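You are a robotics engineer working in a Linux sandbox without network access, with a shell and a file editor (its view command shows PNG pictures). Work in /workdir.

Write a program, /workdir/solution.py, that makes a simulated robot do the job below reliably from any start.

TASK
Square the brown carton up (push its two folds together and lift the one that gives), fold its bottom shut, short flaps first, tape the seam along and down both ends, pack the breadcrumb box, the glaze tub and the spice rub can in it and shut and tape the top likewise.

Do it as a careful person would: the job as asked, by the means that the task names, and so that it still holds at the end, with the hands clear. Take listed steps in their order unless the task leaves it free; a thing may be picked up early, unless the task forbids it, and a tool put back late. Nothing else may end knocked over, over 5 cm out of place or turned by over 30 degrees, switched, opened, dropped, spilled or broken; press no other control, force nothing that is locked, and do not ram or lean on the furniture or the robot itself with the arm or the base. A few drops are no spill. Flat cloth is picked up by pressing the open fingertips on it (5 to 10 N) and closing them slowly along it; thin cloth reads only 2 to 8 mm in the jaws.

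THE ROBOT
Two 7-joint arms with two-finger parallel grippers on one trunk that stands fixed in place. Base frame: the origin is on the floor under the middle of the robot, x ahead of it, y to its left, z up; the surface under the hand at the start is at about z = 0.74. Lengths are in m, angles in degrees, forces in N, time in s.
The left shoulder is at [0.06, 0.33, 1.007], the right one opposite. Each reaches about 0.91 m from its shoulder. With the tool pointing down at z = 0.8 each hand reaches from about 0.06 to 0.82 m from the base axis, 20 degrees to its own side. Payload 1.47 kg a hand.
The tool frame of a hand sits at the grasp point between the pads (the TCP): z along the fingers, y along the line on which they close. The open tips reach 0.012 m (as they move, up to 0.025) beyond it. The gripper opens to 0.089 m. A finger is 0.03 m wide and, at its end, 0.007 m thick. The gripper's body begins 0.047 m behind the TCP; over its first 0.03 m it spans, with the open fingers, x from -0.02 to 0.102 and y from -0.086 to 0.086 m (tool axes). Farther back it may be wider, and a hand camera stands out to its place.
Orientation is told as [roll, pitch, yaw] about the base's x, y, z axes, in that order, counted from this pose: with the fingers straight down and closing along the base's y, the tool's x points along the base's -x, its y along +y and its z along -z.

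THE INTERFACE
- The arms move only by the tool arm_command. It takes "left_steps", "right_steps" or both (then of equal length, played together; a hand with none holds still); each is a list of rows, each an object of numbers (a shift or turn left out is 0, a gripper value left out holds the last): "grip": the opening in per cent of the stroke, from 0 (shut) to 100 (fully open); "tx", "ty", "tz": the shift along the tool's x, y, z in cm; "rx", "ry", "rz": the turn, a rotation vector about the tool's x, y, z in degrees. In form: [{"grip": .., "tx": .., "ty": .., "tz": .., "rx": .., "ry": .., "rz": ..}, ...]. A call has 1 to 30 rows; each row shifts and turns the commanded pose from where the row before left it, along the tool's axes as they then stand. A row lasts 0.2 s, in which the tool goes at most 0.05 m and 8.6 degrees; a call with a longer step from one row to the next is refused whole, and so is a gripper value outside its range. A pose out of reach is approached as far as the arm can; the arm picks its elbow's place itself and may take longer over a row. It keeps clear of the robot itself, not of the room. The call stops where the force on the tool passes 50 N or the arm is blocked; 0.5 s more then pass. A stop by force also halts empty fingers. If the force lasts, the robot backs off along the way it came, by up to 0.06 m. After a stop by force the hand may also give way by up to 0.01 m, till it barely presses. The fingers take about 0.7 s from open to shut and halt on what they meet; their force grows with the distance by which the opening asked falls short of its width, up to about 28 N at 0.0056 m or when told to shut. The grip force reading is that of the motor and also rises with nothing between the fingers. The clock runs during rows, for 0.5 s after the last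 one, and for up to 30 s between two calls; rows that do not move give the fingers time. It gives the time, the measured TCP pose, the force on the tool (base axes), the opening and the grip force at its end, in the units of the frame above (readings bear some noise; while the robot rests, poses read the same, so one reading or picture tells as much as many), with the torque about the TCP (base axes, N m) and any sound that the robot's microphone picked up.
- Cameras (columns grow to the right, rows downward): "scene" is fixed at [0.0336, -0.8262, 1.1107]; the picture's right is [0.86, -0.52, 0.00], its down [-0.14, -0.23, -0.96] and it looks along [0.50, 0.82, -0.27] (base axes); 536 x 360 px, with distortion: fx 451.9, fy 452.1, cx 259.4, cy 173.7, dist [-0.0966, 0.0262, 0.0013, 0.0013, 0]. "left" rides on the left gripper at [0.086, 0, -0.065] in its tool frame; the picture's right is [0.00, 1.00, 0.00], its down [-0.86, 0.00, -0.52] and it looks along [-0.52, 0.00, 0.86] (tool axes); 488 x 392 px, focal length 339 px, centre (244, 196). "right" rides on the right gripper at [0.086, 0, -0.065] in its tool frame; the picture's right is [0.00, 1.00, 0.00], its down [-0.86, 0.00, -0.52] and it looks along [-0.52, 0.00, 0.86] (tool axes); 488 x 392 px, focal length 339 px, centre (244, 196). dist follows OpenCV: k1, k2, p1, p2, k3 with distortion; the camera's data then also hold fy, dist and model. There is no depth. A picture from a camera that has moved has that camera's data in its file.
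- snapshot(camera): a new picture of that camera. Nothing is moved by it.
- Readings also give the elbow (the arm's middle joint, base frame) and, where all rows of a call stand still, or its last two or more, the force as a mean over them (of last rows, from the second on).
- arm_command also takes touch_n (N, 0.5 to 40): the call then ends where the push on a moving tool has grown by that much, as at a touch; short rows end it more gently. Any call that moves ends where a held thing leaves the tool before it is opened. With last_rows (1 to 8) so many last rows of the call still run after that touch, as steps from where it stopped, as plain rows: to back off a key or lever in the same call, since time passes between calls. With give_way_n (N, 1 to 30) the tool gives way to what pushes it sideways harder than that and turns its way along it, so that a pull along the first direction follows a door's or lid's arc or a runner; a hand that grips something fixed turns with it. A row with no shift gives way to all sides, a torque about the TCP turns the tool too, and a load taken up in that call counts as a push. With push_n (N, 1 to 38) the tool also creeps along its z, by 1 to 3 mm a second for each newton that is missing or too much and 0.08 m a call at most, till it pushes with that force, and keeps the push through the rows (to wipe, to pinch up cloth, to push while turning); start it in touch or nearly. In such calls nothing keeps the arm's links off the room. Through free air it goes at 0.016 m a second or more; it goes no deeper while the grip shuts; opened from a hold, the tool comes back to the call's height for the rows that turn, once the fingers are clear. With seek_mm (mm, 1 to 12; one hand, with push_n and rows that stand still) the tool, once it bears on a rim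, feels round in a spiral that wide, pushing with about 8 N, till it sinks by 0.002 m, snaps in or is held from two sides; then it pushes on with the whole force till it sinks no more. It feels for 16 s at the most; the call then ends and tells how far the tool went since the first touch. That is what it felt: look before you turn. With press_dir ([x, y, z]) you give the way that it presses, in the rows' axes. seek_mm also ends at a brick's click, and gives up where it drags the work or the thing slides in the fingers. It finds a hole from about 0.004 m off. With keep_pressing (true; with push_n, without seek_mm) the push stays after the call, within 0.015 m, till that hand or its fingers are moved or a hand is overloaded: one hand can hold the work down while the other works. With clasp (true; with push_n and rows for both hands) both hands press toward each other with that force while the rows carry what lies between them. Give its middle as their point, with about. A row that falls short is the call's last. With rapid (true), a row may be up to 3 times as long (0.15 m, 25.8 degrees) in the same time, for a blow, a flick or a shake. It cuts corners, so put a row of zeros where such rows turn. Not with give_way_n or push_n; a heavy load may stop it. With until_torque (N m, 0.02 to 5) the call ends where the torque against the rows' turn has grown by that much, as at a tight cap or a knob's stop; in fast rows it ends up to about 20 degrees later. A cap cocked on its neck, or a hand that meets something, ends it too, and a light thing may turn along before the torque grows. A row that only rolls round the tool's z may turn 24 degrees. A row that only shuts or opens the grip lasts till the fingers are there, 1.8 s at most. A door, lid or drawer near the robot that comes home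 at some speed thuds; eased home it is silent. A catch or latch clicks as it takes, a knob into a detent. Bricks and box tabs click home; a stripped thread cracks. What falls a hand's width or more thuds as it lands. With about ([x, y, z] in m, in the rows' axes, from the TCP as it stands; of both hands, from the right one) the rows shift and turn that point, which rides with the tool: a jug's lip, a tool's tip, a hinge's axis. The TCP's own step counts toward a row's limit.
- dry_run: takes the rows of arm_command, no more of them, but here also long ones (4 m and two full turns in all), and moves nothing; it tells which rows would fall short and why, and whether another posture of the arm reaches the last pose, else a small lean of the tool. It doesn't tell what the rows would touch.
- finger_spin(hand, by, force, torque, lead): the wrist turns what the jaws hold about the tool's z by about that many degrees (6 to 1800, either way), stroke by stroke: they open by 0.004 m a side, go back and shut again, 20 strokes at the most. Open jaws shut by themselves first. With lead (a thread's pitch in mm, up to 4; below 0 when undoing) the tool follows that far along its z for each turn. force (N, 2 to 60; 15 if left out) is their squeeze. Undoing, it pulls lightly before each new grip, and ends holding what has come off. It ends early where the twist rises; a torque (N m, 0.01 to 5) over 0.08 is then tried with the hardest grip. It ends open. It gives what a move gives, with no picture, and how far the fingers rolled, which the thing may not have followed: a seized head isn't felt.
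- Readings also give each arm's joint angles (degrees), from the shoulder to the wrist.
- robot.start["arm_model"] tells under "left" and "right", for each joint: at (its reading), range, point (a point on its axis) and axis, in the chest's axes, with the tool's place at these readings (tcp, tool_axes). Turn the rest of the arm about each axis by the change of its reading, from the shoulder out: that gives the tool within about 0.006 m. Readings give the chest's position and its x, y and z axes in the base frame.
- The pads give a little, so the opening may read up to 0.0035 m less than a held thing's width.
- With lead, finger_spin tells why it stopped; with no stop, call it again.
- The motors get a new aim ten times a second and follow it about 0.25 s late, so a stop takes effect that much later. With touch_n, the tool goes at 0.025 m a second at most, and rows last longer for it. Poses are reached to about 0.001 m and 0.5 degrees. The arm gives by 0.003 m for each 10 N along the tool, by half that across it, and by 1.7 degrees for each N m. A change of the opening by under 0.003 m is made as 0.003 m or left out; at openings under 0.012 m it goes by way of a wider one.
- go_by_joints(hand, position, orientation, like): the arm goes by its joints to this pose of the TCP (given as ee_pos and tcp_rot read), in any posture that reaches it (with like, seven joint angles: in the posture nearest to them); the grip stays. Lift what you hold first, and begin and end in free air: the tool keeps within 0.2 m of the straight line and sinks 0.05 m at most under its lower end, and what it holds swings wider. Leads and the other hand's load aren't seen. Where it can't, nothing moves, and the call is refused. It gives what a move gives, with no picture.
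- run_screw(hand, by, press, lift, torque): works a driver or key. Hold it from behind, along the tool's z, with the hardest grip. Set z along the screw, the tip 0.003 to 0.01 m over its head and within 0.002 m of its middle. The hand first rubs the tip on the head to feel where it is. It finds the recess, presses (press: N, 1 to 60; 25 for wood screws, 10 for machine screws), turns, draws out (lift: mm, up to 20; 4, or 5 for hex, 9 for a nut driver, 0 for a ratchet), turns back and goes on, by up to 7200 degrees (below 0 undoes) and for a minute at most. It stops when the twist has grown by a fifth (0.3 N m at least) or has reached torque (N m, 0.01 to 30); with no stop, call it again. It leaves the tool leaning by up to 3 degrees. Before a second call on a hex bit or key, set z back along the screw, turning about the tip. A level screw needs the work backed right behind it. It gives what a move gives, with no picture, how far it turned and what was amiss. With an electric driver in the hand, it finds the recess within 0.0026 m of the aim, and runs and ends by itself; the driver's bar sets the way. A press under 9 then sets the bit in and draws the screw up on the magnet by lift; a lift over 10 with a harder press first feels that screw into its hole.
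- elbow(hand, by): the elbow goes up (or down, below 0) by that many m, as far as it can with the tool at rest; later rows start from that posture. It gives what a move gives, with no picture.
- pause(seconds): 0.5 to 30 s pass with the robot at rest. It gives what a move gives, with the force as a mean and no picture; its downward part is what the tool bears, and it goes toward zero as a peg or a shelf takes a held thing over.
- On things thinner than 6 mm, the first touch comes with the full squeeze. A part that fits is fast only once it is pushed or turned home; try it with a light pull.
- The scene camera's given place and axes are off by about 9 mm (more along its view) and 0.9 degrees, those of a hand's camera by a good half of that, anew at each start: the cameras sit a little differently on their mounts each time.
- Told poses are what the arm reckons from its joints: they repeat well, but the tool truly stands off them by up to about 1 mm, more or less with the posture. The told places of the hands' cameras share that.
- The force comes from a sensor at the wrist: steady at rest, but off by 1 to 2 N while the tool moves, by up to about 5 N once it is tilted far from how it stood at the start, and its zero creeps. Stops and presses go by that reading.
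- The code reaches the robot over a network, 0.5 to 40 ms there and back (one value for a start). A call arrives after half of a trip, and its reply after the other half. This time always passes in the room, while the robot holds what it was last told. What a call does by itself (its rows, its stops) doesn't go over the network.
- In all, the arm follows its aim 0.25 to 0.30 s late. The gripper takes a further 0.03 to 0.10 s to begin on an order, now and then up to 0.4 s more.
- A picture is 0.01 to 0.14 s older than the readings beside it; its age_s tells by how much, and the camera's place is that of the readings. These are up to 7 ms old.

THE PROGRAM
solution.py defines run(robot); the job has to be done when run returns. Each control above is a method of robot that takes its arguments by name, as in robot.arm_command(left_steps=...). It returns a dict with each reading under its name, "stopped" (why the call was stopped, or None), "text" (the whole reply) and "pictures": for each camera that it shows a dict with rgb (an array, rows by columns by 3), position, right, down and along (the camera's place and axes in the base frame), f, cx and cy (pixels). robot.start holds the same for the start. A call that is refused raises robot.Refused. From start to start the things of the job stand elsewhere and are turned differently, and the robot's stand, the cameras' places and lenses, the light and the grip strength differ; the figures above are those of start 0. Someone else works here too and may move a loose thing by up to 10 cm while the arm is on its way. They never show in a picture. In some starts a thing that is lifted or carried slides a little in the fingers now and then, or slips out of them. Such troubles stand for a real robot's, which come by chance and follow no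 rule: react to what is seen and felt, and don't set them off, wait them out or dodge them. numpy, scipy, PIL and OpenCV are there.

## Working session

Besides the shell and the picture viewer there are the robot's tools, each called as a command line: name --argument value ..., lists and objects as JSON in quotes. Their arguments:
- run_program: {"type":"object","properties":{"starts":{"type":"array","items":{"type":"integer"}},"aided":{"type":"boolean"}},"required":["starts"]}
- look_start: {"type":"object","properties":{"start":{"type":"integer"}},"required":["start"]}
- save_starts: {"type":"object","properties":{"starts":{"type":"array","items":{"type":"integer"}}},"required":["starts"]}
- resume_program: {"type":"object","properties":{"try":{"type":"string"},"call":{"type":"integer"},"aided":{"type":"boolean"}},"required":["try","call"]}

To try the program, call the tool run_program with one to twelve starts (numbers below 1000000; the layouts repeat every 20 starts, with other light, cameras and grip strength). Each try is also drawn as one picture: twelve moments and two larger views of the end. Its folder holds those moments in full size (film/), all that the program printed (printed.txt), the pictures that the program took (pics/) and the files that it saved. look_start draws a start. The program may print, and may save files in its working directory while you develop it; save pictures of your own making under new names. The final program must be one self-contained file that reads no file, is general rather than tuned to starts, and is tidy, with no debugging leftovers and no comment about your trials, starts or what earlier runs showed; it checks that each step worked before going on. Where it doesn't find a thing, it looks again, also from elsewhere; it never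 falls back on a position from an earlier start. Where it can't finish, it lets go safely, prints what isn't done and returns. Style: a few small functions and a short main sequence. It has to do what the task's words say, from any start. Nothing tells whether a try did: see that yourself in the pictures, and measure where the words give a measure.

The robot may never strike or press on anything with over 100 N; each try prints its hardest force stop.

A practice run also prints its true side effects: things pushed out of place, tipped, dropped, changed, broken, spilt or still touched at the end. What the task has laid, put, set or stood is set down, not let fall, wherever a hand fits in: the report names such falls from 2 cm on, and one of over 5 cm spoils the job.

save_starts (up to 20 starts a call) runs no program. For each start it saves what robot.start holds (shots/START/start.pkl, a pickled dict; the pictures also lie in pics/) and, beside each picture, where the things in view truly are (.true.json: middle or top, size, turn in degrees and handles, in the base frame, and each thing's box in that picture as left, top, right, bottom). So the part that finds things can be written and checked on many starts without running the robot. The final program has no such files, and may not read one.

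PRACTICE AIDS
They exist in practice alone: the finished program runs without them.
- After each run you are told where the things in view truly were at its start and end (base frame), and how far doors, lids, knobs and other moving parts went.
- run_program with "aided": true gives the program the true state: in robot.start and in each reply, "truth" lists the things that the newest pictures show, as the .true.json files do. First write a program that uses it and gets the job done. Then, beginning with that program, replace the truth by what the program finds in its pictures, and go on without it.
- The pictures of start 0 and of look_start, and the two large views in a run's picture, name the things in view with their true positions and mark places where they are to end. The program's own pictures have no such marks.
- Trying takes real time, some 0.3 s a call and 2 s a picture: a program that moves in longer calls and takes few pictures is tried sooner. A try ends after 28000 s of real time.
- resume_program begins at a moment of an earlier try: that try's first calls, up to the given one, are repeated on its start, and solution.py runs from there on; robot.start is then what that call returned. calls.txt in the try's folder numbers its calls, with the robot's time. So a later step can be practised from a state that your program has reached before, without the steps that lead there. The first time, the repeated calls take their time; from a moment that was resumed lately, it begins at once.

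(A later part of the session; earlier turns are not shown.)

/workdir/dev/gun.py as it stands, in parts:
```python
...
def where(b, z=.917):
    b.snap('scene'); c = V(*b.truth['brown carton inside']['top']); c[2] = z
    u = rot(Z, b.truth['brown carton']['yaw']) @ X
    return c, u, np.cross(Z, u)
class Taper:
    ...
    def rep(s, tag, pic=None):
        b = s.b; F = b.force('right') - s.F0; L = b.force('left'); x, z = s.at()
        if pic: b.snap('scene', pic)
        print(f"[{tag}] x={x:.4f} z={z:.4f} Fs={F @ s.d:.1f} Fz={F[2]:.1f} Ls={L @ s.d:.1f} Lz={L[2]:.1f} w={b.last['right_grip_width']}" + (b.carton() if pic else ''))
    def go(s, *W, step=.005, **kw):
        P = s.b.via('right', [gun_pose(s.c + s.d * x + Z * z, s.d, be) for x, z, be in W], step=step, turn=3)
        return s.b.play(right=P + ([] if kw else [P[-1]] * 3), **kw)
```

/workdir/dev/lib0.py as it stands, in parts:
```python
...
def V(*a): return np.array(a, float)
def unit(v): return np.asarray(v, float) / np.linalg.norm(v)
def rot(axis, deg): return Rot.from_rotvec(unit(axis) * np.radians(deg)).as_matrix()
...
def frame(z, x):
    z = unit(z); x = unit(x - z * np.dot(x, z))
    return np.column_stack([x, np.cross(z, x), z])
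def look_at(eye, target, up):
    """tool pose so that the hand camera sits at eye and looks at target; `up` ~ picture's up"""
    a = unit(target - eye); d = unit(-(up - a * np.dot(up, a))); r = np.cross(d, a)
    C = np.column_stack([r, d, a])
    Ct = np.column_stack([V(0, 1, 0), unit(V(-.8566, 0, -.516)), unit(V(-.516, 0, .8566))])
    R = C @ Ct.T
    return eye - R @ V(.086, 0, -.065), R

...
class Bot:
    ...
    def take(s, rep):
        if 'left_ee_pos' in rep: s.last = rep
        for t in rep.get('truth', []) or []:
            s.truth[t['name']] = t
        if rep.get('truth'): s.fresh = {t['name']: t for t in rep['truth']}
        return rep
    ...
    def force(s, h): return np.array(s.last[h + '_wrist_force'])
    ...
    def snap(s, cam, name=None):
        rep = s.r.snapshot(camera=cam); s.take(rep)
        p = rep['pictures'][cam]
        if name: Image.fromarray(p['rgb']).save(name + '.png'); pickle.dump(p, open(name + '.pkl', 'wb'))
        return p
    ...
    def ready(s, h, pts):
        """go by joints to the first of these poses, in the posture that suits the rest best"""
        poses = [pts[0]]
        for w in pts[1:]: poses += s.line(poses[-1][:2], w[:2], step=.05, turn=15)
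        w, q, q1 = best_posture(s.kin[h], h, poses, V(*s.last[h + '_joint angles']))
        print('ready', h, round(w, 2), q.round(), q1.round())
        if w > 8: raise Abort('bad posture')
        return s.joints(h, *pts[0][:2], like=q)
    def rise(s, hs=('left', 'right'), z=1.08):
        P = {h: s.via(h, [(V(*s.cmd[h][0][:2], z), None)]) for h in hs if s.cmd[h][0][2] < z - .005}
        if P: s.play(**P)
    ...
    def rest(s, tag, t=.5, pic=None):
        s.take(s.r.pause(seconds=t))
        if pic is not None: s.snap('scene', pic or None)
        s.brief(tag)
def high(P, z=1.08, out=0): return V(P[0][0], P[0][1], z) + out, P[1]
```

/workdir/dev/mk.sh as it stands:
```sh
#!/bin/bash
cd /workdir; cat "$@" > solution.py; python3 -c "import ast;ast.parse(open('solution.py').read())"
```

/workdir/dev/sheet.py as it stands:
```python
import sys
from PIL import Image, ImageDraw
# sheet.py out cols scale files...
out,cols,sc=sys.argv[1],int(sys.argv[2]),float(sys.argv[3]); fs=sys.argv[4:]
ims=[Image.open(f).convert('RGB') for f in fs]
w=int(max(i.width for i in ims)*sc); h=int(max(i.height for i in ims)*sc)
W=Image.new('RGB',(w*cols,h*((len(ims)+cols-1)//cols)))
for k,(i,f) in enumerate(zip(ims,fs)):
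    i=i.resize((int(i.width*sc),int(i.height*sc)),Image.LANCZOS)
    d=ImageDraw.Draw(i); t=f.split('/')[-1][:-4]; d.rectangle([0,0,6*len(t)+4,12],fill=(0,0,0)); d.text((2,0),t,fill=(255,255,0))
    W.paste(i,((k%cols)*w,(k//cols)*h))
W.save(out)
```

resume_program --try "runs/021_start5" --call 190 --aided true

```text
start 5: the program ran to its end; ended at 317 s after 38 calls; force stops 0; side effects: kit carton front bottom is still touched; kit gun is still touched; picture: runs/022_start5/film.png
truly, at the start (base frame, m): brown carton middle [0.43, -0.073, 0.742], turned -90.0 degrees; breadcrumb box middle [0.388, 0.125, 0.76], turned -124.0 degrees; brown carton inside top [0.385, -0.073, 0.818], turned -90.0 degrees; glaze tub middle [0.491, 0.086, 0.761], turned 125.0 degrees; spice rub can middle [0.599, 0.223, 0.758], turned -80.0 degrees; carton leaflet middle [0.734, -0.148, 0.873], turned -90.0 degrees; brown carton back top flap middle [0.519, -0.223, 0.751], turned to 0.0 degrees (shut 90.0, open 0.0); brown carton back wall middle [0.43, -0.223, 0.751], turned to 178.0 degrees (shut 90.0, open 0.0); brown carton front top flap middle [0.519, -0.073, 0.742], turned to 0.0 degrees (shut 90.0, open 0.0); brown carton left top flap middle [0.515, -0.043, 0.748], turned to 0.0 degrees (shut 90.0, open 0.0); red tape gun middle [0.459, -0.484, 0.769], turned 10.0 degrees; brown carton back bottom flap middle [0.341, -0.223, 0.751], turned to 0.0 degrees (shut 90.0, open 0.0); brown carton left wall middle [0.43, -0.043, 0.748], turned to 2.0 degrees (shut 90.0, open 0.0); brown carton front bottom flap middle [0.341, -0.073, 0.742], turned to 0.0 degrees (shut 90.0, open 0.0); brown carton left bottom flap middle [0.345, -0.043, 0.748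], turned to 0.0 degrees (shut 90.0, open 0.0)
truly, at the end (base frame, m): brown carton middle [0.413, -0.033, 0.866], turned -155.0 degrees; breadcrumb box middle [0.388, 0.125, 0.76], turned -124.0 degrees; brown carton inside top [0.446, -0.102, 0.911], turned -155.0 degrees; spice rub can middle [0.599, 0.223, 0.758], turned -80.0 degrees; brown carton front bottom flap middle [0.429, -0.067, 0.917], turned to 89.9 degrees (shut 90.0, open 0.0); red tape gun middle [0.239, -0.185, 1.044], turned 25.0 degrees; brown carton right bottom flap middle [0.382, -0.133, 0.913], turned to 89.7 degrees (shut 90.0, open 0.0); brown carton left bottom flap middle [0.505, -0.073, 0.913], turned to 89.7 degrees (shut 90.0, open 0.0); brown carton back bottom flap middle [0.458, -0.139, 0.917], turned to 89.7 degrees (shut 90.0, open 0.0); brown carton right wall middle [0.347, -0.149, 0.866], turned to 88.1 degrees (shut 90.0, open 0.0); brown carton left wall middle [0.54, -0.058, 0.866], turned to 88.1 degrees (shut 90.0, open 0.0); brown carton back wall middle [0.474, -0.174, 0.866], turned to 91.9 degrees (shut 90.0, open 0.0); brown carton right top flap middle [0.347, -0.148, 0.782], turned to -0.0 degrees (shut 90.0, open 0.0); carton leaflet middle [0.734, -0.148, 0.873], turned -90.0 degrees
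truly, parts that move: brown carton back top flap turns from 90 (shut) to 0 (open) degrees: 0 at the start, 0 to 0 on the way, 0 at the end; brown carton back wall turns from 90 (shut) to 0 (open) degrees: 178 at the start, 91.9 to 178 on the way, 91.9 at the end; brown carton front top flap turns from 90 (shut) to 0 (open) degrees: 0 at the start, 0 to 0 on the way, 0 at the end; brown carton left top flap turns from 90 (shut) to 0 (open) degrees: 0 at the start, 0 to 0 on the way, 0 at the end; brown carton back bottom flap turns from 90 (shut) to 0 (open) degrees: 0 at the start, 0 to 90.1 on the way, 89.7 at the end; brown carton left wall turns from 90 (shut) to 0 (open) degrees: 2 at the start, 2 to 88.1 on the way, 88.1 at the end; brown carton front bottom flap turns from 90 (shut) to 0 (open) degrees: 0 at the start, 0 to 90 on the way, 89.9 at the end; brown carton left bottom flap turns from 90 (shut) to 0 (open) degrees: 0 at the start, 0 to 89.8 on the way, 89.7 at the end
89.7 rw=88.0 | [0.389, -0.047, 0.866] yaw -159.0 tilt 90
ready left 0.5 [-15. -42.  41. 145.  69.  57. 100.] [-30. -15.  74. 135.  75.  28.  97.]
[left holds] t=274.3 FL=[0.7, 1.9, 5.4] FR=[1.7, 1.4, -2.2] bbf=90.0 bw=92.0 fbf=90.0 lbf=89.7 lw=88.0 rbf=89.7 rw=88.0 | [0.39, -0.047, 0.866] yaw -159.0 tilt 90
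   NOTE ['heard: rip']
[top] x=0.0002 z=0.0112 Fs=-0.3 Fz=-0.3 Ls=-1.3 Lz=5.2 w=0.022 bbf=90.0 bw=92.0 fbf=90.0 lbf=89.7 lw=88.0 rbf=89.7 rw=88.0 | [0.39, -0.047, 0.866] yaw -159.0 tilt 90
   NOTE ['heard: rip, rip']
[top] x=0.0509 z=0.0107 Fs=-0.3 Fz=0.7 Ls=-1.3 Lz=5.3 w=0.022 bbf=90.0 bw=92.0 fbf=90.0 lbf=89.7 lw=88.0 rbf=89.7 rw=88.0 | [0.39, -0.048, 0.866] yaw -159.0 tilt 90
   NOTE ['heard: rip']
[top] x=0.1010 z=0.0107 Fs=0.2 Fz=-0.5 Ls=-1.3 Lz=5.3 w=0.022 bbf=89.9 bw=92.0 fbf=90.0 lbf=89.7 lw=88.0 rbf=89.7 rw=88.0 | [0.39, -0.048, 0.866] yaw -159.0 tilt 90
   NOTE ['heard: rip']
[edge] x=0.1193 z=0.0026 Fs=3.5 Fz=5.8 Ls=-1.6 Lz=5.0 w=0.022 bbf=89.9 bw=92.0 fbf=90.0 lbf=89.7 lw=88.0 rbf=89.7 rw=88.0 | [0.39, -0.048, 0.866] yaw -159.0 tilt 90
   NOTE ['heard: rip']
[wall] x=0.1171 z=-0.0096 Fs=11.9 Fz=20.8 Ls=-2.8 Lz=4.4 w=0.022 bbf=89.9 bw=92.0 fbf=90.0 lbf=89.7 lw=88.0 rbf=89.7 rw=88.0 | [0.394, -0.045, 0.866] yaw -157.0 tilt 90
[wall] x=0.1121 z=-0.0241 Fs=14.4 Fz=26.3 Ls=-3.0 Lz=4.4 w=0.0248 bbf=89.9 bw=91.9 fbf=90.0 lbf=89.7 lw=88.1 rbf=89.7 rw=88.1 | [0.408, -0.036, 0.866] yaw -156.0 tilt 90
[wall] x=0.1176 z=-0.0575 Fs=0.0 Fz=-0.3 Ls=-2.4 Lz=5.0 w=0.022 bbf=89.9 bw=91.9 fbf=90.0 lbf=89.7 lw=88.1 rbf=89.7 rw=88.1 | [0.413, -0.032, 0.866] yaw -155.0 tilt 90
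[50] x=0.1167 z=-0.0573 Fs=-0.0 Fz=-0.3 Ls=-2.4 Lz=4.9 w=0.022
[55] x=0.1187 z=-0.0566 Fs=0.2 Fz=-0.5 Ls=-2.3 Lz=4.8 w=0.022
[60] x=0.1207 z=-0.0571 Fs=0.0 Fz=-0.5 Ls=-2.4 Lz=4.9 w=0.022
[65] x=0.1222 z=-0.0572 Fs=-0.1 Fz=-0.3 Ls=-2.1 Lz=4.9 w=0.022
[70] x=0.1241 z=-0.0573 Fs=0.2 Fz=-0.1 Ls=-2.2 Lz=5.0 w=0.022
[75] x=0.1259 z=-0.0568 Fs=0.1 Fz=-0.3 Ls=-2.1 Lz=4.9 w=0.022
[cut] x=0.1259 z=-0.0568 Fs=0.1 Fz=-0.3 Ls=-2.1 Lz=4.9 w=0.022 bbf=89.8 bw=91.9 fbf=89.9 lbf=89.7 lw=88.1 rbf=89.7 rw=88.1 | [0.413, -0.033, 0.866] yaw -155.0 tilt 90
[away] x=0.1516 z=-0.0575 Fs=-0.1 Fz=-0.3 Ls=-2.2 Lz=4.9 w=0.022 bbf=89.8 bw=91.9 fbf=89.9 lbf=89.7 lw=88.1 rbf=89.7 rw=88.1 | [0.413, -0.033, 0.866] yaw -155.0 tilt 90
   NOTE ['heard: snap']
[away] x=0.1905 z=-0.0272 Fs=-0.3 Fz=-0.7 Ls=-2.0 Lz=5.0 w=0.022 bbf=89.7 bw=91.9 fbf=89.9 lbf=89.7 lw=88.1 rbf=89.7 rw=88.1 | [0.413, -0.033, 0.866] yaw -155.0 tilt 90
```

```bash
cd /workdir; tail -1 runs/022_start5/calls.txt; cat > dev/insp.py <<'EOF'
def inspect(b, c, s, a, tag=''):
    b.rise(['left'], 1.1)
    views = [(c + Z * .3 - a * .1, c, -a), (c - s * .24 + Z * .1 - a * .1, c - s * .11 - Z * .04, -a - s), (c + s * .22 + Z * .1 - a * .12, c + s * .11 - Z * .04, -a + s)]
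    for i, (eye, at, out) in enumerate(views):
        p, R = look_at(eye, at, unit(out) - Z)
        try:
            b.ready('left', [high((p, R), 1.12), (p, R)]); b.go('left', p, R); b.snap('left', f'{tag}v{i}'); b.rise(['left'], 1.12)
        except Exception as e: print('view', i, e)
EOF
cat > dev/e15.py <<'EOF'
def main(b):
    c, s, a = where(b, .92)
    b.go('right', b.cmd['right'][0] + a * .15 + Z * .03)
    inspect(b, c, s, a)
EOF
dev/mk.sh dev/lib0.py dev/kin.py dev/gun.py dev/insp.py dev/e15.py
```

```text
228 316.8 s snapshot
```

resume_program --try "runs/022_start5" --call 228 --aided true

```text
start 5: the program ran to its end; ended at 328 s after 7 calls; force stops 0; side effects: kit gun is still touched; picture: runs/023_start5/film.png
truly, at the start (base frame, m): brown carton middle [0.43, -0.073, 0.742], turned -90.0 degrees; breadcrumb box middle [0.388, 0.125, 0.76], turned -124.0 degrees; brown carton inside top [0.385, -0.073, 0.818], turned -90.0 degrees; glaze tub middle [0.491, 0.086, 0.761], turned 125.0 degrees; spice rub can middle [0.599, 0.223, 0.758], turned -80.0 degrees; carton leaflet middle [0.734, -0.148, 0.873], turned -90.0 degrees; brown carton back top flap middle [0.519, -0.223, 0.751], turned to 0.0 degrees (shut 90.0, open 0.0); brown carton back wall middle [0.43, -0.223, 0.751], turned to 178.0 degrees (shut 90.0, open 0.0); brown carton front top flap middle [0.519, -0.073, 0.742], turned to 0.0 degrees (shut 90.0, open 0.0); brown carton left top flap middle [0.515, -0.043, 0.748], turned to 0.0 degrees (shut 90.0, open 0.0); red tape gun middle [0.459, -0.484, 0.769], turned 10.0 degrees; brown carton back bottom flap middle [0.341, -0.223, 0.751], turned to 0.0 degrees (shut 90.0, open 0.0); brown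 carton left wall middle [0.43, -0.043, 0.748], turned to 2.0 degrees (shut 90.0, open 0.0); brown carton front bottom flap middle [0.341, -0.073, 0.742], turned to 0.0 degrees (shut 90.0, open 0.0); brown carton left bottom flap middle [0.345, -0.043, 0.748], turned to 0.0 degrees (shut 90.0, open 0.0)
truly, at the end (base frame, m): brown carton middle [0.413, -0.032, 0.866], turned -155.0 degrees; breadcrumb box middle [0.388, 0.125, 0.76], turned -124.0 degrees; brown carton inside top [0.445, -0.102, 0.911], turned -155.0 degrees; glaze tub middle [0.491, 0.086, 0.761], turned 125.0 degrees; spice rub can middle [0.599, 0.223, 0.758], turned -80.0 degrees; red tape gun middle [0.303, -0.322, 1.073], turned 25.0 degrees; brown carton right bottom flap middle [0.381, -0.133, 0.913], turned to 89.7 degrees (shut 90.0, open 0.0); brown carton front bottom flap middle [0.429, -0.067, 0.917], turned to 89.9 degrees (shut 90.0, open 0.0); brown carton right wall middle [0.346, -0.148, 0.866], turned to 88.1 degrees (shut 90.0, open 0.0); brown carton back bottom flap middle [0.457, -0.139, 0.917], turned to 89.7 degrees (shut 90.0, open 0.0); brown carton left bottom flap middle [0.505, -0.073, 0.913], turned to 89.7 degrees (shut 90.0, open 0.0); brown carton back wall middle [0.473, -0.173, 0.866], turned to 91.9 degrees (shut 90.0, open 0.0); brown carton right top flap middle [0.346, -0.148, 0.782], turned to -0.0 degrees (shut 90.0, open 0.0); brown carton front top flap middle [0.413, -0.033, 0.778], turned to 0.9 degrees (shut 90.0, open 0.0)
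truly, parts that move: brown carton back top flap turns from 90 (shut) to 0 (open) degrees: 0 at the start, 0 to 0 on the way, 0 at the end; brown carton back wall turns from 90 (shut) to 0 (open) degrees: 178 at the start, 91.9 to 178 on the way, 91.9 at the end; brown carton front top flap turns from 90 (shut) to 0 (open) degrees: 0 at the start, 0 to 0.9 on the way, 0.9 at the end; brown carton left top flap turns from 90 (shut) to 0 (open) degrees: 0 at the start, 0 to 0 on the way, 0 at the end; brown carton back bottom flap turns from 90 (shut) to 0 (open) degrees: 0 at the start, 0 to 90.1 on the way, 89.7 at the end; brown carton left wall turns from 90 (shut) to 0 (open) degrees: 2 at the start, 2 to 88.1 on the way, 88.1 at the end; brown carton front bottom flap turns from 90 (shut) to 0 (open) degrees: 0 at the start, 0 to 90 on the way, 89.9 at the end; brown carton left bottom flap turns from 90 (shut) to 0 (open) degrees: 0 at the start, 0 to 89.8 on the way, 89.7 at the end
ready left 1000.22 [ 51.  37.  -5.  37.  -1. 118. 161.] [ 49.  54.  -6.   4.   1. 134. 161.]
view 0 bad posture
view 1 cannot unpack non-iterable NoneType object
ready left 0.6 [ 128.   -9.  -55.  102.  -22.   72. -124.] [ 128.   -5.  -59.  121.  -22.   50. -120.]
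```

```bash
cd /workdir; python3 dev/sheet.py tmp/s.png 2 1.2 runs/023_start5/v2.png runs/022_start5/{edge,w-0.04,away2}.png
```

```text
(no output)
```

View /workdir/tmp/s.png

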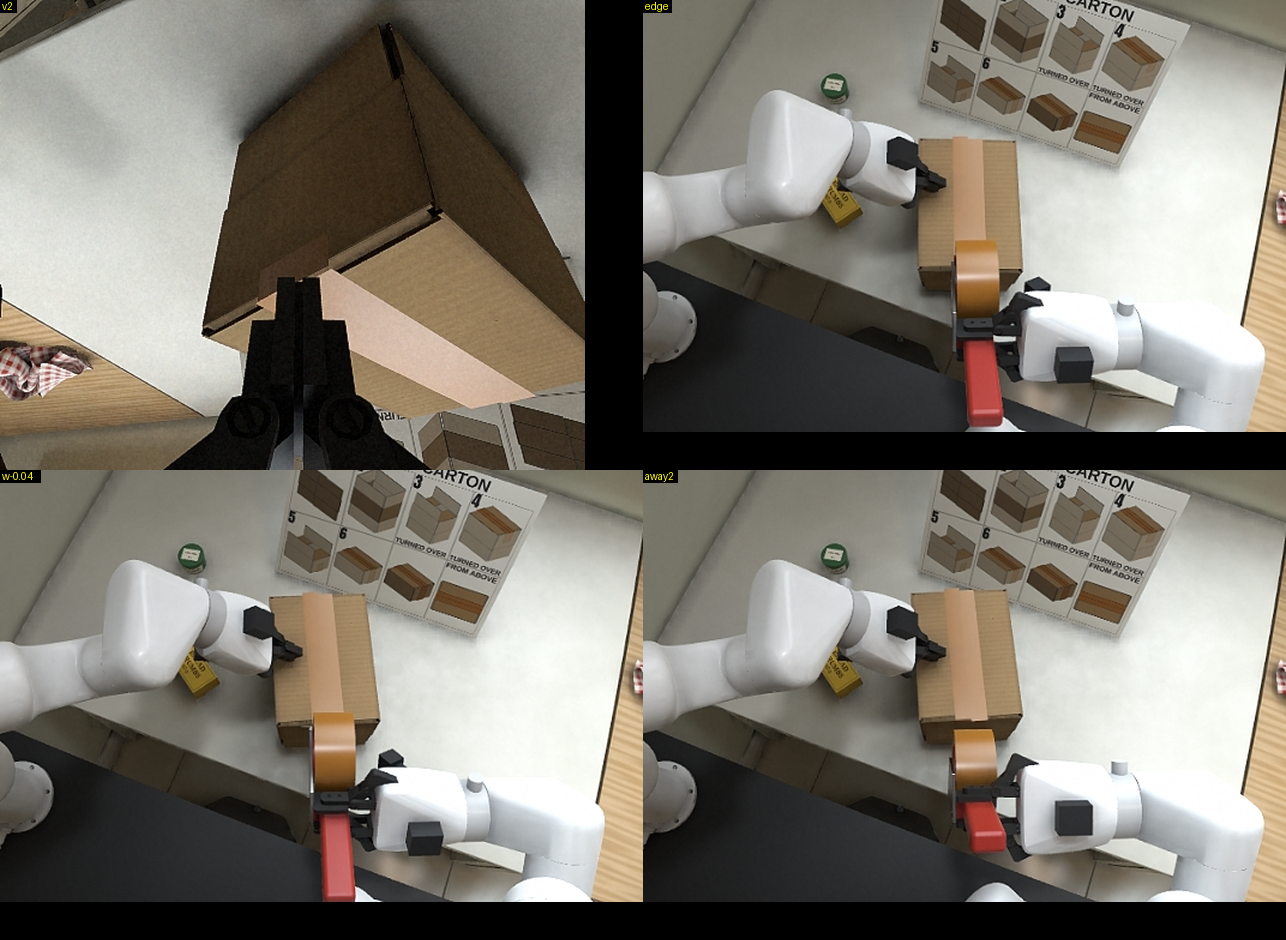

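```bash
cd /workdir; head -6 runs/022_start5/printed.txt | cut -c1-260
cat > dev/insp.py <<'EOF'
def where(b, z=.917):
    b.snap('scene'); T = b.truth; u = rot(Z, T['brown carton']['yaw']) @ X
    c = (V(*T['brown carton']['centre']) + V(*T['brown carton back wall']['centre'])) / 2; c[2] = z
    return c, u, np.cross(Z, u)
def inspect(b, c, s, a, tag=''):
    b.rise(['left'], c[2] + .13)
    for i, (p, R) in enumerate([(c - s * .14 + Z * .1, frame(-Z, -s - a * .5)), (c + s * .03 + Z * .16, frame(-Z, -a)), (c + s * .14 + Z * .1, frame(-Z, s - a * .9))]):
        try:
            b.ready('left', [(p, R)]); b.go('left', g=100); b.snap('left', f'{tag}v{i}')
        except Exception as e: print('view', i, e)
BL = lambda be: V(.011 * np.cos(np.radians(be)) - .024 * np.sin(np.radians(be)), .011 * np.sin(np.radians(be)) + .024 * np.cos(np.radians(be)))
EOF
cat > dev/e16.py <<'EOF'
def main(b):
    c, s, a = where(b, .9188)
    for i in range(3):
        print('L', b.last['left_ee_pos'], b.force('left')); b.go('left', b.cmd['left'][0] - Z * .003, step=.002); b.take(b.r.pause(seconds=.5))
    print('L', b.last['left_ee_pos'], b.force('left'))
    T = Taper(b, c, s)
    T.go((-.11, -.055, 105), step=.003, touch_n=2); T.rep('touch', 'a0'); x, z = T.at()
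    x += .002
    T.go((x, z, 105)); T.rep('press')
    for z in (-.04, -.02, -.005):
        T.go((x, z, 105)); T.rep('up')
    T.go((x, .001, 103), (x + .004, .009, 100), (x + .014, .011, 100), step=.003); T.rep('edge', 'edge')
    T.go((-.08, .010, 95)); T.rep('top')
    T.go((-.075, .015, 95), (-.03, .015, 90)); T.rep('hover3', 'h3')
    RL = frame(-Z * np.cos(.7) + a * np.sin(.7), -a)
    hp = c - a * .055 - s * .02 - RL @ V(.015, 0, .0244)
    b.go('left', b.cmd['left'][0] + Z * .05 + s * .02); b.go('left', b.cmd['left'][0] - a * .15 + Z * .05, g=0)
    b.ready('left', [(hp + Z * .08 - a * .1, RL), (hp, RL)])
    b.go('left', hp + Z * .015); b.go('left', hp - Z * .01, step=.004, touch_n=3); b.go('left', b.cmd['left'][0] - Z * .005, step=.002); b.rest('left holds', pic='h')
    T.go((-.025, .020, 90), (.03, .020, 75)); T.rep('hover8', 'h8')
    T.go((.035, .010, 73), (.10, .010, 48)); T.rep('top', 't')
    T.go((.112, .012, 47), (.124, .008, 46), (.128, -.002, 45), (.128, -.012, 45), step=.003); T.rep('edge', 'edge2')
    T.go((.11, -.012, 45), step=.003, touch_n=2); T.rep('touch'); x = T.at()[0] - .002
    for z in (-.03, -.06):
        T.go((x, z, 45)); T.rep('wall', f'w{z}')
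    for be in (50, 55, 60, 65, 70, 75):
        T.go((x + max(0, -BL(be)[0] - .012), -.06, be)); T.rep(be)
    T.go((.15, -.06, 70)); T.rep('away')
    T.go((.19, -.03, 70)); T.rep('away', 'away2')
    b.go('right', b.cmd['right'][0] + a * .15 + Z * .03)
    inspect(b, c, s, a)
EOF
dev/mk.sh dev/lib0.py dev/kin.py dev/gun.py dev/insp.py dev/e16.py
```

```text
   NOTE ['heard: rip']
[down] x=-0.0352 z=0.0113 Fs=-0.6 Fz=6.7 Ls=0.2 Lz=2.6 w=0.022
[] t=261.0 stop=None
   l p=[ 0.3433 -0.149   0.9463] r=[-0.1, -25.8, 20.3] F=[-0.1, -0.4, 2.6] T=[-0.04, 0.16, 0.02] w=0.0441 gf=0.4 q=[18.5, 30.9, 63.0, 99.2, -54.2, 78.8, -63.0]
   r p=[ 0.4816 -0.0932  1.1083] r=[-148.1, -90.0, -100.8] F=[2.1, 1.8, 4.6] T=[-0.36, 0.12, 0.31] w=0.022 gf=28.0 q=[-12.7, 15.0, 12.1, 108.9, 74.9, 106.7, 54.7]
[left up] t=262.9 FL=[0.7, 0.2, -0.3] FR=[1.7, 1.6, 4.9] bbf=90.0 bw=92.0 fbf=90.0 lbf=89.7 lw=88.0 rbf=89.7 rw=88.0 | [0.389, -0.047, 0.866] yaw -159.0 tilt 90
```

resume_program --try "runs/020_start5" --call 164 --aided true

```text
start 5: the program ran to its end; ended at 327 s after 59 calls; force stops 0; side effects: kit gun is still touched; picture: runs/024_start5/film.png
truly, at the start (base frame, m): brown carton middle [0.43, -0.073, 0.742], turned -90.0 degrees; breadcrumb box middle [0.388, 0.125, 0.76], turned -124.0 degrees; brown carton inside top [0.385, -0.073, 0.818], turned -90.0 degrees; glaze tub middle [0.491, 0.086, 0.761], turned 125.0 degrees; spice rub can middle [0.599, 0.223, 0.758], turned -80.0 degrees; carton leaflet middle [0.734, -0.148, 0.873], turned -90.0 degrees; brown carton back top flap middle [0.519, -0.223, 0.751], turned to 0.0 degrees (shut 90.0, open 0.0); brown carton back wall middle [0.43, -0.223, 0.751], turned to 178.0 degrees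 (shut 90.0, open 0.0); brown carton front top flap middle [0.519, -0.073, 0.742], turned to 0.0 degrees (shut 90.0, open 0.0); brown carton left top flap middle [0.515, -0.043, 0.748], turned to 0.0 degrees (shut 90.0, open 0.0); red tape gun middle [0.459, -0.484, 0.769], turned 10.0 degrees; brown carton back bottom flap middle [0.341, -0.223, 0.751], turned to 0.0 degrees (shut 90.0, open 0.0); brown carton left wall middle [0.43, -0.043, 0.748], turned to 2.0 degrees (shut 90.0, open 0.0); brown carton front bottom flap middle [0.341, -0.073, 0.742], turned to 0.0 degrees (shut 90.0, open 0.0); brown carton left bottom flap middle [0.345, -0.043, 0.748], turned to 0.0 degrees (shut 90.0, open 0.0)
truly, at the end (base frame, m): brown carton middle [0.413, -0.043, 0.866], turned -153.0 degrees; breadcrumb box middle [0.388, 0.125, 0.76], turned -124.0 degrees; glaze tub middle [0.491, 0.086, 0.761], turned 125.0 degrees; spice rub can middle [0.599, 0.223, 0.758], turned -80.0 degrees; red tape gun middle [0.293, -0.325, 1.069], turned 21.0 degrees; brown carton right bottom flap middle [0.385, -0.145, 0.914], turned to 89.6 degrees (shut 90.0, open 0.0); brown carton right wall middle [0.35, -0.161, 0.866], turned to 87.7 degrees (shut 90.0, open 0.0); brown carton front bottom flap middle [0.431, -0.077, 0.919], turned to 86.5 degrees (shut 90.0, open 0.0); brown carton back bottom flap middle [0.46, -0.149, 0.92], turned to 86.1 degrees (shut 90.0, open 0.0); brown carton back wall middle [0.477, -0.183, 0.866], turned to 92.3 degrees (shut 90.0, open 0.0); brown carton right top flap middle [0.35, -0.161, 0.782], turned to -0.0 degrees (shut 90.0, open 0.0); brown carton left bottom flap middle [0.506, -0.081, 0.913], turned to 89.6 degrees (shut 90.0, open 0.0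); brown carton front top flap middle [0.413, -0.043, 0.778], turned to 0.1 degrees (shut 90.0, open 0.0)
truly, parts that move: brown carton back top flap turns from 90 (shut) to 0 (open) degrees: 0 at the start, 0 to 1.2 on the way, 1.2 at the end; brown carton back wall turns from 90 (shut) to 0 (open) degrees: 178 at the start, 92.3 to 178 on the way, 92.3 at the end; brown carton front top flap turns from 90 (shut) to 0 (open) degrees: 0 at the start, 0 to 0.1 on the way, 0.1 at the end; brown carton left top flap turns from 90 (shut) to 0 (open) degrees: 0 at the start, 0 to 0 on the way, -0 at the end; brown carton back bottom flap turns from 90 (shut) to 0 (open) degrees: 0 at the start, 0 to 90.3 on the way, 86.1 at the end; brown carton left wall turns from 90 (shut) to 0 (open) degrees: 2 at the start, 2 to 87.7 on the way, 87.7 at the end; brown carton front bottom flap turns from 90 (shut) to 0 (open) degrees: 0 at the start, 0 to 90.3 on the way, 86.5 at the end; brown carton left bottom flap turns from 90 (shut) to 0 (open) degrees: 0 at the start, 0 to 90 on the way, 89.6 at the end
-1.1 Lz=4.5 w=0.022 bbf=88.1 bw=92.3 fbf=89.9 lbf=89.7 lw=87.7 rbf=89.7 rw=87.7 | [0.395, -0.048, 0.866] yaw -160.0 tilt 90
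   NOTE ['heard: rip']
[top] x=-0.0779 z=0.0126 Fs=-0.2 Fz=4.0 Ls=-1.2 Lz=3.8 w=0.022
[hover3] x=-0.0309 z=0.0164 Fs=0.0 Fz=-0.2 Ls=-1.2 Lz=3.8 w=0.022 bbf=89.8 bw=92.3 fbf=89.9 lbf=89.7 lw=87.7 rbf=89.7 rw=87.7 | [0.394, -0.048, 0.866] yaw -160.0 tilt 90
ready left 0.5 [-26. -46.  47. 143.  75.  65.  96.] [-43. -31.  80. 134.  86.  44.  92.]
   NOTE ['heard: rip']
[left holds] t=268.5 FL=[-0.4, 2.0, 8.8] FR=[1.3, 1.2, -0.2] bbf=86.2 bw=92.3 fbf=86.5 lbf=89.6 lw=87.7 rbf=89.6 rw=87.7 | [0.395, -0.048, 0.866] yaw -160.0 tilt 90
[hover8] x=0.0303 z=0.0225 Fs=-0.0 Fz=-0.2 Ls=-0.6 Lz=8.5 w=0.022 bbf=86.2 bw=92.3 fbf=86.5 lbf=89.6 lw=87.7 rbf=89.6 rw=87.7 | [0.395, -0.049, 0.866] yaw -160.0 tilt 90
   NOTE ['heard: snap, rip, rip, rip, rip']
[top] x=0.0993 z=0.0150 Fs=-0.1 Fz=4.7 Ls=-0.7 Lz=8.2 w=0.022 bbf=86.2 bw=92.3 fbf=86.6 lbf=89.6 lw=87.7 rbf=89.6 rw=87.7 | [0.395, -0.049, 0.866] yaw -160.0 tilt 90
[edge] x=0.1279 z=-0.0077 Fs=0.2 Fz=-0.5 Ls=-0.7 Lz=8.4 w=0.022 bbf=86.2 bw=92.3 fbf=86.7 lbf=89.6 lw=87.7 rbf=89.6 rw=87.7 | [0.395, -0.049, 0.866] yaw -160.0 tilt 90
[touch] x=0.1257 z=-0.0078 Fs=0.1 Fz=-0.2 Ls=-0.5 Lz=1.3 w=0.022
[wall] x=0.1243 z=-0.0314 Fs=1.2 Fz=-0.4 Ls=-1.4 Lz=0.6 w=0.022 bbf=86.2 bw=92.3 fbf=86.6 lbf=89.6 lw=87.7 rbf=89.6 rw=87.7 | [0.395, -0.049, 0.866] yaw -160.0 tilt 90
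[wall] x=0.1239 z=-0.0602 Fs=0.7 Fz=-0.5 Ls=-1.2 Lz=0.7 w=0.022 bbf=86.1 bw=92.3 fbf=86.6 lbf=89.6 lw=87.7 rbf=89.6 rw=87.7 | [0.395, -0.049, 0.866] yaw -160.0 tilt 90
[50] x=0.1240 z=-0.0603 Fs=1.0 Fz=-0.4 Ls=-1.2 Lz=0.7 w=0.022
   NOTE ['heard: snap']
[55] x=0.1252 z=-0.0596 Fs=1.2 Fz=0.4 Ls=-1.1 Lz=0.6 w=0.022
[60] x=0.1273 z=-0.0597 Fs=0.9 Fz=0.4 Ls=-1.1 Lz=0.6 w=0.022
[65] x=0.1295 z=-0.0598 Fs=1.9 Fz=1.3 Ls=-1.5 Lz=0.6 w=0.022
[70] x=0.1315 z=-0.0600 Fs=1.5 Fz=0.9 Ls=-0.9 Lz=0.6 w=0.022
[75] x=0.1329 z=-0.0592 Fs=2.9 Fz=3.0 Ls=-1.2 Lz=0.5 w=0.022
[away] x=0.1514 z=-0.0602 Fs=-0.2 Fz=-0.3 Ls=-0.4 Lz=0.6 w=0.022
[away] x=0.1904 z=-0.0300 Fs=0.2 Fz=-0.2 Ls=-0.4 Lz=0.6 w=0.022 bbf=86.1 bw=92.3 fbf=86.5 lbf=89.6 lw=87.7 rbf=89.6 rw=87.7 | [0.413, -0.043, 0.866] yaw -153.0 tilt 90
ready left 0.18 [38. 35.  3. 60. -2. 85. 87.] [38. 35.  3. 60. -2. 85. 87.]
ready left 0.49 [ 94.  28. -56.  74.  23.  90. 151.] [ 94.  28. -56.  74.  23.  90. 151.]
ready left 0.66 [   9.   33.   76.   90.  -32.   83. -115.] [   9.   33.   76.   90.  -32.   83. -115.]
```

```bash
cd /workdir; head -14 runs/024_start5/printed.txt | cut -c1-200; python3 dev/sheet.py tmp/s.png 3 .85 runs/024_start5/{v0,v1,v2,h8,t,away2}.png
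```

```text
L [0.3435, -0.1484, 0.9484] [1.3 0.1 6.3]
L [0.3438, -0.1487, 0.9464] [1.5 0.5 8. ]
L [0.3432, -0.1491, 0.945] [ 2.2  1.6 11.2]
L [0.3433, -0.1495, 0.9447] [ 2.7  1.7 15.8]
[touch] x=-0.1196 z=-0.0558 Fs=-0.4 Fz=0.0 Ls=-1.5 Lz=5.6 w=0.022 bbf=87.9 bw=92.6 fbf=88.6 lbf=89.7 lw=87.4 rbf=89.6 rw=87.4 | [0.396, -0.047, 0.867] yaw -160.0 tilt 90
[press] x=-0.1190 z=-0.0553 Fs=-2.4 Fz=0.3 Ls=-0.4 Lz=5.7 w=0.022
[up] x=-0.1187 z=-0.0400 Fs=-2.2 Fz=-0.3 Ls=-0.3 Lz=5.9 w=0.022
[up] x=-0.1184 z=-0.0199 Fs=-1.8 Fz=0.1 Ls=-0.6 Lz=5.8 w=0.022
[up] x=-0.1182 z=-0.0040 Fs=-1.6 Fz=0.1 Ls=-0.4 Lz=5.7 w=0.022
   NOTE ['heard: rip']
[edge] x=-0.1030 z=0.0127 Fs=-0.8 Fz=1.2 Ls=-1.1 Lz=4.5 w=0.022 bbf=88.1 bw=92.3 fbf=89.9 lbf=89.7 lw=87.7 rbf=89.7 rw=87.7 | [0.395, -0.048, 0.866] yaw -160.0 tilt 90
   NOTE ['heard: rip']
[top] x=-0.0779 z=0.0126 Fs=-0.2 Fz=4.0 Ls=-1.2 Lz=3.8 w=0.022
[hover3] x=-0.0309 z=0.0164 Fs=0.0 Fz=-0.2 Ls=-1.2 Lz=3.8 w=0.022 bbf=89.8 bw=92.3 fbf=89.9 lbf=89.7 lw=87.7 rbf=89.7 rw=87.7 | [0.394, -0.048, 0.866] yaw -160.0 tilt 90
```

View /workdir/tmp/s.png

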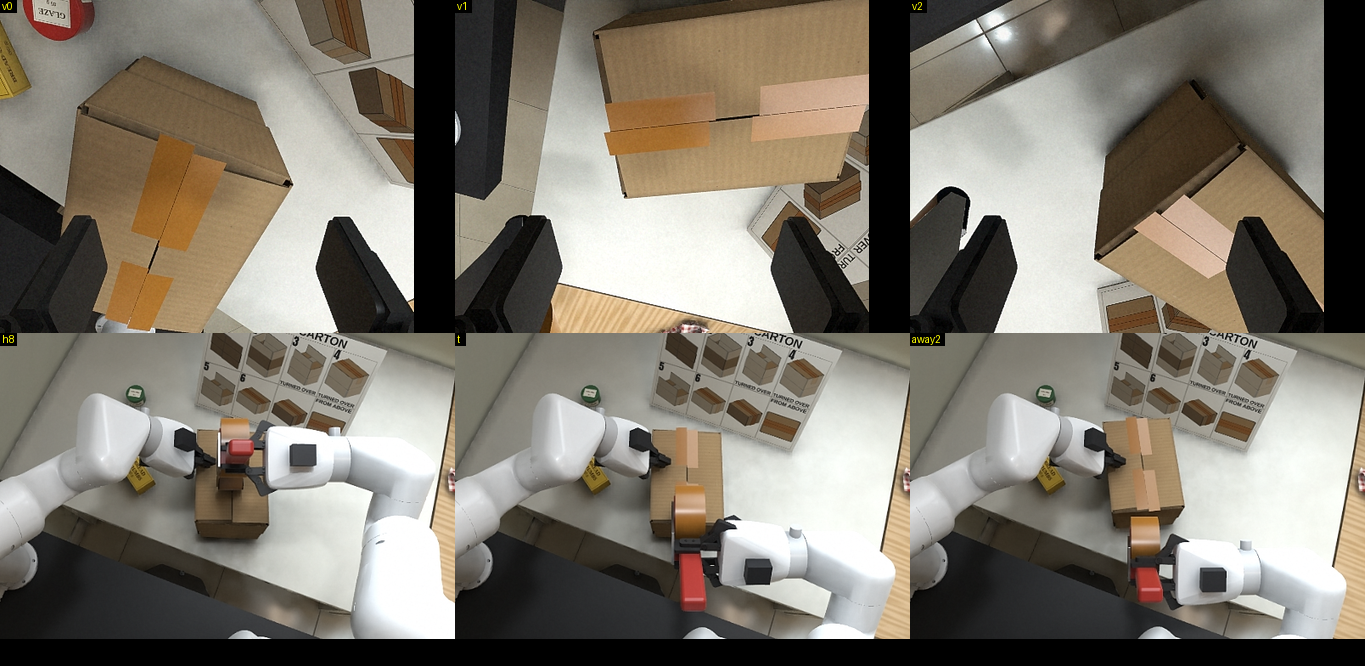

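```bash
cd /workdir
cat > dev/e17.py <<'EOF'
def main(b):
    c, s, a = where(b, .9188)
    b.go('left', b.cmd['left'][0] - Z * .009, step=.002)
    T = Taper(b, c, s)
    x, z = -.121, -.055
    for i in range(14):
        T.go((x, z, 105)); T.rep('press')
        if (b.force('right') - T.F0) @ s < -7: break
        x += .0015
    for z in (-.04, -.02, -.008):
        T.go((x, z, 105)); T.rep('up')
    T.go((x - .003, .0, 103), (-.113, .008, 100), (-.104, .010, 100), step=.003); T.rep('edge', 'edge')
    T.go((-.03, .0095, 90)); T.rep('top', 'h3')
    RL = frame(-Z * np.cos(.7) + a * np.sin(.7), -a)
    hp = c - a * .052 - s * .02 - RL @ V(.015, 0, .0244)
    b.go('left', b.cmd['left'][0] + Z * .05 + s * .02); b.go('left', b.cmd['left'][0] - a * .15 + Z * .05, g=0)
    b.ready('left', [(hp + Z * .08 - a * .1, RL), (hp, RL)])
    b.go('left', hp + Z * .015); b.go('left', hp - Z * .007, step=.003); b.rest('left holds', pic='h')
    T.go((.03, .0095, 75)); T.rep('top')
    T.go((.10, .0095, 48)); T.rep('top', 't')
    T.go((.112, .012, 47), (.124, .008, 46), (.128, -.002, 45), (.128, -.014, 45), step=.003); T.rep('edge', 'edge2')
    x = .125
    for i in range(14):
        T.go((x, -.014, 45)); T.rep('press')
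        if (b.force('right') - T.F0) @ s > 7: break
        x -= .0015
    for z in (-.03, -.045, -.06):
        T.go((x, z, 45)); T.rep('wall', f'w{z}')
    for be in (50, 55, 60, 65):
        T.go((x + max(0, -BL(be)[0] - .012), -.06, be)); T.rep(be)
    T.go((.15, -.06, 60)); T.rep('away')
    T.go((.19, -.03, 60)); T.rep('away', 'away2')
    b.go('right', b.cmd['right'][0] + a * .15 + Z * .03)
    inspect(b, c, s, a)
EOF
dev/mk.sh dev/lib0.py dev/kin.py dev/gun.py dev/insp.py dev/e17.py
```

```text
(no output)
```

resume_program --try "runs/020_start5" --call 164 --aided true

```text
start 5: the program ran to its end; ended at 267 s after 26 calls; force stops 0; side effects: kit gun is still touched; picture: runs/025_start5/film.png
truly, at the start (base frame, m): brown carton middle [0.43, -0.073, 0.742], turned -90.0 degrees; breadcrumb box middle [0.388, 0.125, 0.76], turned -124.0 degrees; brown carton inside top [0.385, -0.073, 0.818], turned -90.0 degrees; glaze tub middle [0.491, 0.086, 0.761], turned 125.0 degrees; spice rub can middle [0.599, 0.223, 0.758], turned -80.0 degrees; carton leaflet middle [0.734, -0.148, 0.873], turned -90.0 degrees; brown carton back top flap middle [0.519, -0.223, 0.751], turned to 0.0 degrees (shut 90.0, open 0.0); brown carton back wall middle [0.43, -0.223, 0.751], turned to 178.0 degrees (shut 90.0, open 0.0); brown carton front top flap middle [0.519, -0.073, 0.742], turned to 0.0 degrees (shut 90.0, open 0.0); brown carton left top flap middle [0.515, -0.043, 0.748], turned to 0.0 degrees (shut 90.0, open 0.0); red tape gun middle [0.459, -0.484, 0.769], turned 10.0 degrees; brown carton back bottom flap middle [0.341, -0.223, 0.751], turned to 0.0 degrees (shut 90.0, open 0.0); brown carton left wall middle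 [0.43, -0.043, 0.748], turned to 2.0 degrees (shut 90.0, open 0.0); brown carton front bottom flap middle [0.341, -0.073, 0.742], turned to 0.0 degrees (shut 90.0, open 0.0); brown carton left bottom flap middle [0.345, -0.043, 0.748], turned to 0.0 degrees (shut 90.0, open 0.0)
truly, at the end (base frame, m): brown carton middle [0.395, -0.047, 0.866], turned -160.0 degrees; breadcrumb box middle [0.388, 0.125, 0.76], turned -124.0 degrees; brown carton inside top [0.421, -0.119, 0.911], turned -160.0 degrees; glaze tub middle [0.491, 0.086, 0.761], turned 125.0 degrees; spice rub can middle [0.599, 0.223, 0.758], turned -80.0 degrees; red tape gun middle [0.494, -0.091, 1.071], turned -156.0 degrees; brown carton right bottom flap middle [0.354, -0.145, 0.913], turned to 90.0 degrees (shut 90.0, open 0.0); brown carton right wall middle [0.318, -0.157, 0.866], turned to 87.4 degrees (shut 90.0, open 0.0); brown carton back bottom flap middle [0.428, -0.157, 0.917], turned to 90.3 degrees (shut 90.0, open 0.0); brown carton front bottom flap middle [0.408, -0.083, 0.917], turned to 90.3 degrees (shut 90.0, open 0.0); brown carton back wall middle [0.441, -0.193, 0.866], turned to 92.6 degrees (shut 90.0, open 0.0); brown carton left bottom flap middle [0.482, -0.095, 0.913], turned to 90.0 degrees (shut 90.0, open 0.0); brown carton right top flap middle [0.318, -0.156, 0.782], turned to -0.0 degrees (shut 90.0, open 0.0); brown carton left wall middle [0.519, -0.083, 0.866], turned to 87.4 degrees (shut 90.0, open 0.0); carton leaflet middle [0.734, -0.148, 0.873], turned -90.0 degrees
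truly, parts that move: brown carton back top flap turns from 90 (shut) to 0 (open) degrees: 0 at the start, 0 to 0 on the way, 0 at the end; brown carton back wall turns from 90 (shut) to 0 (open) degrees: 178 at the start, 92.5 to 178 on the way, 92.6 at the end; brown carton front top flap turns from 90 (shut) to 0 (open) degrees: 0 at the start, 0 to 0 on the way, 0 at the end; brown carton left top flap turns from 90 (shut) to 0 (open) degrees: 0 at the start, 0 to 0 on the way, 0 at the end; brown carton back bottom flap turns from 90 (shut) to 0 (open) degrees: 0 at the start, 0 to 90.3 on the way, 90.3 at the end; brown carton left wall turns from 90 (shut) to 0 (open) degrees: 2 at the start, 2 to 87.5 on the way, 87.4 at the end; brown carton front bottom flap turns from 90 (shut) to 0 (open) degrees: 0 at the start, 0 to 90.3 on the way, 90.3 at the end; brown carton left bottom flap turns from 90 (shut) to 0 (open) degrees: 0 at the start, 0 to 90 on the way, 90 at the end
[press] x=-0.1206 z=-0.0542 Fs=-0.1 Fz=0.1 Ls=-2.5 Lz=14.9 w=0.022
[press] x=-0.1204 z=-0.0551 Fs=-1.3 Fz=-0.2 Ls=-2.1 Lz=15.6 w=0.022
[press] x=-0.1198 z=-0.0553 Fs=-2.2 Fz=-0.3 Ls=-1.6 Lz=15.5 w=0.022
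[press] x=-0.1192 z=-0.0553 Fs=-3.2 Fz=0.1 Ls=-1.2 Lz=15.6 w=0.022
[press] x=-0.1185 z=-0.0559 Fs=-3.8 Fz=-0.1 Ls=-0.6 Lz=15.4 w=0.022
[press] x=-0.1178 z=-0.0553 Fs=-4.3 Fz=-0.4 Ls=-0.1 Lz=15.6 w=0.022
[press] x=-0.1175 z=-0.0559 Fs=-5.1 Fz=0.4 Ls=0.1 Lz=15.5 w=0.022
[press] x=-0.1164 z=-0.0556 Fs=-5.7 Fz=0.1 Ls=0.2 Lz=15.5 w=0.022
[press] x=-0.1155 z=-0.0556 Fs=-5.9 Fz=0.1 Ls=0.5 Lz=15.4 w=0.0224
[press] x=-0.1140 z=-0.0561 Fs=-6.3 Fz=0.3 Ls=0.9 Lz=15.5 w=0.0227
[press] x=-0.1130 z=-0.0557 Fs=-6.2 Fz=0.0 Ls=0.8 Lz=15.4 w=0.0227
[press] x=-0.1117 z=-0.0559 Fs=-6.6 Fz=-0.1 Ls=1.2 Lz=15.5 w=0.0227
[press] x=-0.1108 z=-0.0560 Fs=-6.9 Fz=0.3 Ls=1.1 Lz=15.4 w=0.0227
[press] x=-0.1091 z=-0.0556 Fs=-7.5 Fz=0.1 Ls=1.3 Lz=15.4 w=0.0231
   NOTE ['heard: rip']
[up] x=-0.1085 z=-0.0418 Fs=-6.2 Fz=-1.1 Ls=2.7 Lz=15.2 w=0.0231
   NOTE ['heard: rip']
[up] x=-0.1077 z=-0.0213 Fs=-5.3 Fz=-0.9 Ls=2.7 Lz=15.3 w=0.0231
   NOTE ['heard: rip']
[up] x=-0.1072 z=-0.0091 Fs=-5.2 Fz=-0.9 Ls=2.6 Lz=15.3 w=0.0231
   NOTE ['heard: rip']
[edge] x=-0.1022 z=0.0130 Fs=-0.7 Fz=6.4 Ls=-1.9 Lz=15.1 w=0.022 bbf=90.3 bw=92.6 fbf=90.3 lbf=90.0 lw=87.4 rbf=90.0 rw=87.4 | [0.395, -0.048, 0.866] yaw -160.0 tilt 90
   NOTE ['heard: rip, rip, rip']
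[top] x=-0.0293 z=0.0127 Fs=-1.1 Fz=8.9 Ls=-1.7 Lz=15.2 w=0.022 bbf=90.3 bw=92.6 fbf=90.3 lbf=90.0 lw=87.4 rbf=90.0 rw=87.4 | [0.395, -0.048, 0.866] yaw -160.0 tilt 90
[STOP] t=267.2 stop=stopped in row 2 (left hand): the held thing left the tool; the commanded pose is now the measured one
   l p=[ 0.3244 -0.1546  0.9858] r=[0.0, -25.7, 20.0] F=[0.8, 0.2, -0.4] T=[-0.05, 0.09, 0.0] w=0.0441 gf=0.1 q=[20.1, 28.2, 64.6, 95.6, -50.7, 83.3, -65.0]
   r p=[ 0.4793 -0.0976  1.1082] r=[91.6, -89.1, 18.3] F=[1.6, 1.4, -0.1] T=[-0.27, 0.1, 0.29] w=0.022 gf=28.1 q=[-11.3, 13.5, 9.7, 110.8, 75.6, 106.8, 55.2]
ABORT stopped in row 2 (left hand): the held thing left the tool; the commanded pose is now the measured one
```

```bash
cd /workdir; d=$(ls -d runs/* | tail -1); cut -c1-62 $d/printed.txt | head -48; python3 dev/sheet.py tmp/s.png 3 .85 $d/{v0,v1,v2}.png
```

```text
[press] x=-0.1206 z=-0.0542 Fs=-0.1 Fz=0.1 Ls=-2.5 Lz=14.9 w=0
[press] x=-0.1204 z=-0.0551 Fs=-1.3 Fz=-0.2 Ls=-2.1 Lz=15.6 w=
[press] x=-0.1198 z=-0.0553 Fs=-2.2 Fz=-0.3 Ls=-1.6 Lz=15.5 w=
[press] x=-0.1192 z=-0.0553 Fs=-3.2 Fz=0.1 Ls=-1.2 Lz=15.6 w=0
[press] x=-0.1185 z=-0.0559 Fs=-3.8 Fz=-0.1 Ls=-0.6 Lz=15.4 w=
[press] x=-0.1178 z=-0.0553 Fs=-4.3 Fz=-0.4 Ls=-0.1 Lz=15.6 w=
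[press] x=-0.1175 z=-0.0559 Fs=-5.1 Fz=0.4 Ls=0.1 Lz=15.5 w=0.
[press] x=-0.1164 z=-0.0556 Fs=-5.7 Fz=0.1 Ls=0.2 Lz=15.5 w=0.
[press] x=-0.1155 z=-0.0556 Fs=-5.9 Fz=0.1 Ls=0.5 Lz=15.4 w=0.
[press] x=-0.1140 z=-0.0561 Fs=-6.3 Fz=0.3 Ls=0.9 Lz=15.5 w=0.
[press] x=-0.1130 z=-0.0557 Fs=-6.2 Fz=0.0 Ls=0.8 Lz=15.4 w=0.
[press] x=-0.1117 z=-0.0559 Fs=-6.6 Fz=-0.1 Ls=1.2 Lz=15.5 w=0
[press] x=-0.1108 z=-0.0560 Fs=-6.9 Fz=0.3 Ls=1.1 Lz=15.4 w=0.
[press] x=-0.1091 z=-0.0556 Fs=-7.5 Fz=0.1 Ls=1.3 Lz=15.4 w=0.
   NOTE ['heard: rip']
[up] x=-0.1085 z=-0.0418 Fs=-6.2 Fz=-1.1 Ls=2.7 Lz=15.2 w=0.02
   NOTE ['heard: rip']
[up] x=-0.1077 z=-0.0213 Fs=-5.3 Fz=-0.9 Ls=2.7 Lz=15.3 w=0.02
   NOTE ['heard: rip']
[up] x=-0.1072 z=-0.0091 Fs=-5.2 Fz=-0.9 Ls=2.6 Lz=15.3 w=0.02
   NOTE ['heard: rip']
[edge] x=-0.1022 z=0.0130 Fs=-0.7 Fz=6.4 Ls=-1.9 Lz=15.1 w=0.0
   NOTE ['heard: rip, rip, rip']
[top] x=-0.0293 z=0.0127 Fs=-1.1 Fz=8.9 Ls=-1.7 Lz=15.2 w=0.02
[STOP] t=267.2 stop=stopped in row 2 (left hand): the held thi
   l p=[ 0.3244 -0.1546  0.9858] r=[0.0, -25.7, 20.0] F=[0.8, 
   r p=[ 0.4793 -0.0976  1.1082] r=[91.6, -89.1, 18.3] F=[1.6,
ABORT stopped in row 2 (left hand): the held thing left the toTraceback (most recent call last):
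  File "/workdir/dev/sheet.py", line 5, in <module>
    ims=[Image.open(f).convert('RGB') for f in fs]
         ~~~~~~~~~~^^^
    fp = builtins.open(filename, "rb")
FileNotFoundError: [Errno 2] No such file or directory: 'runs/025_start5/v0.png'
```

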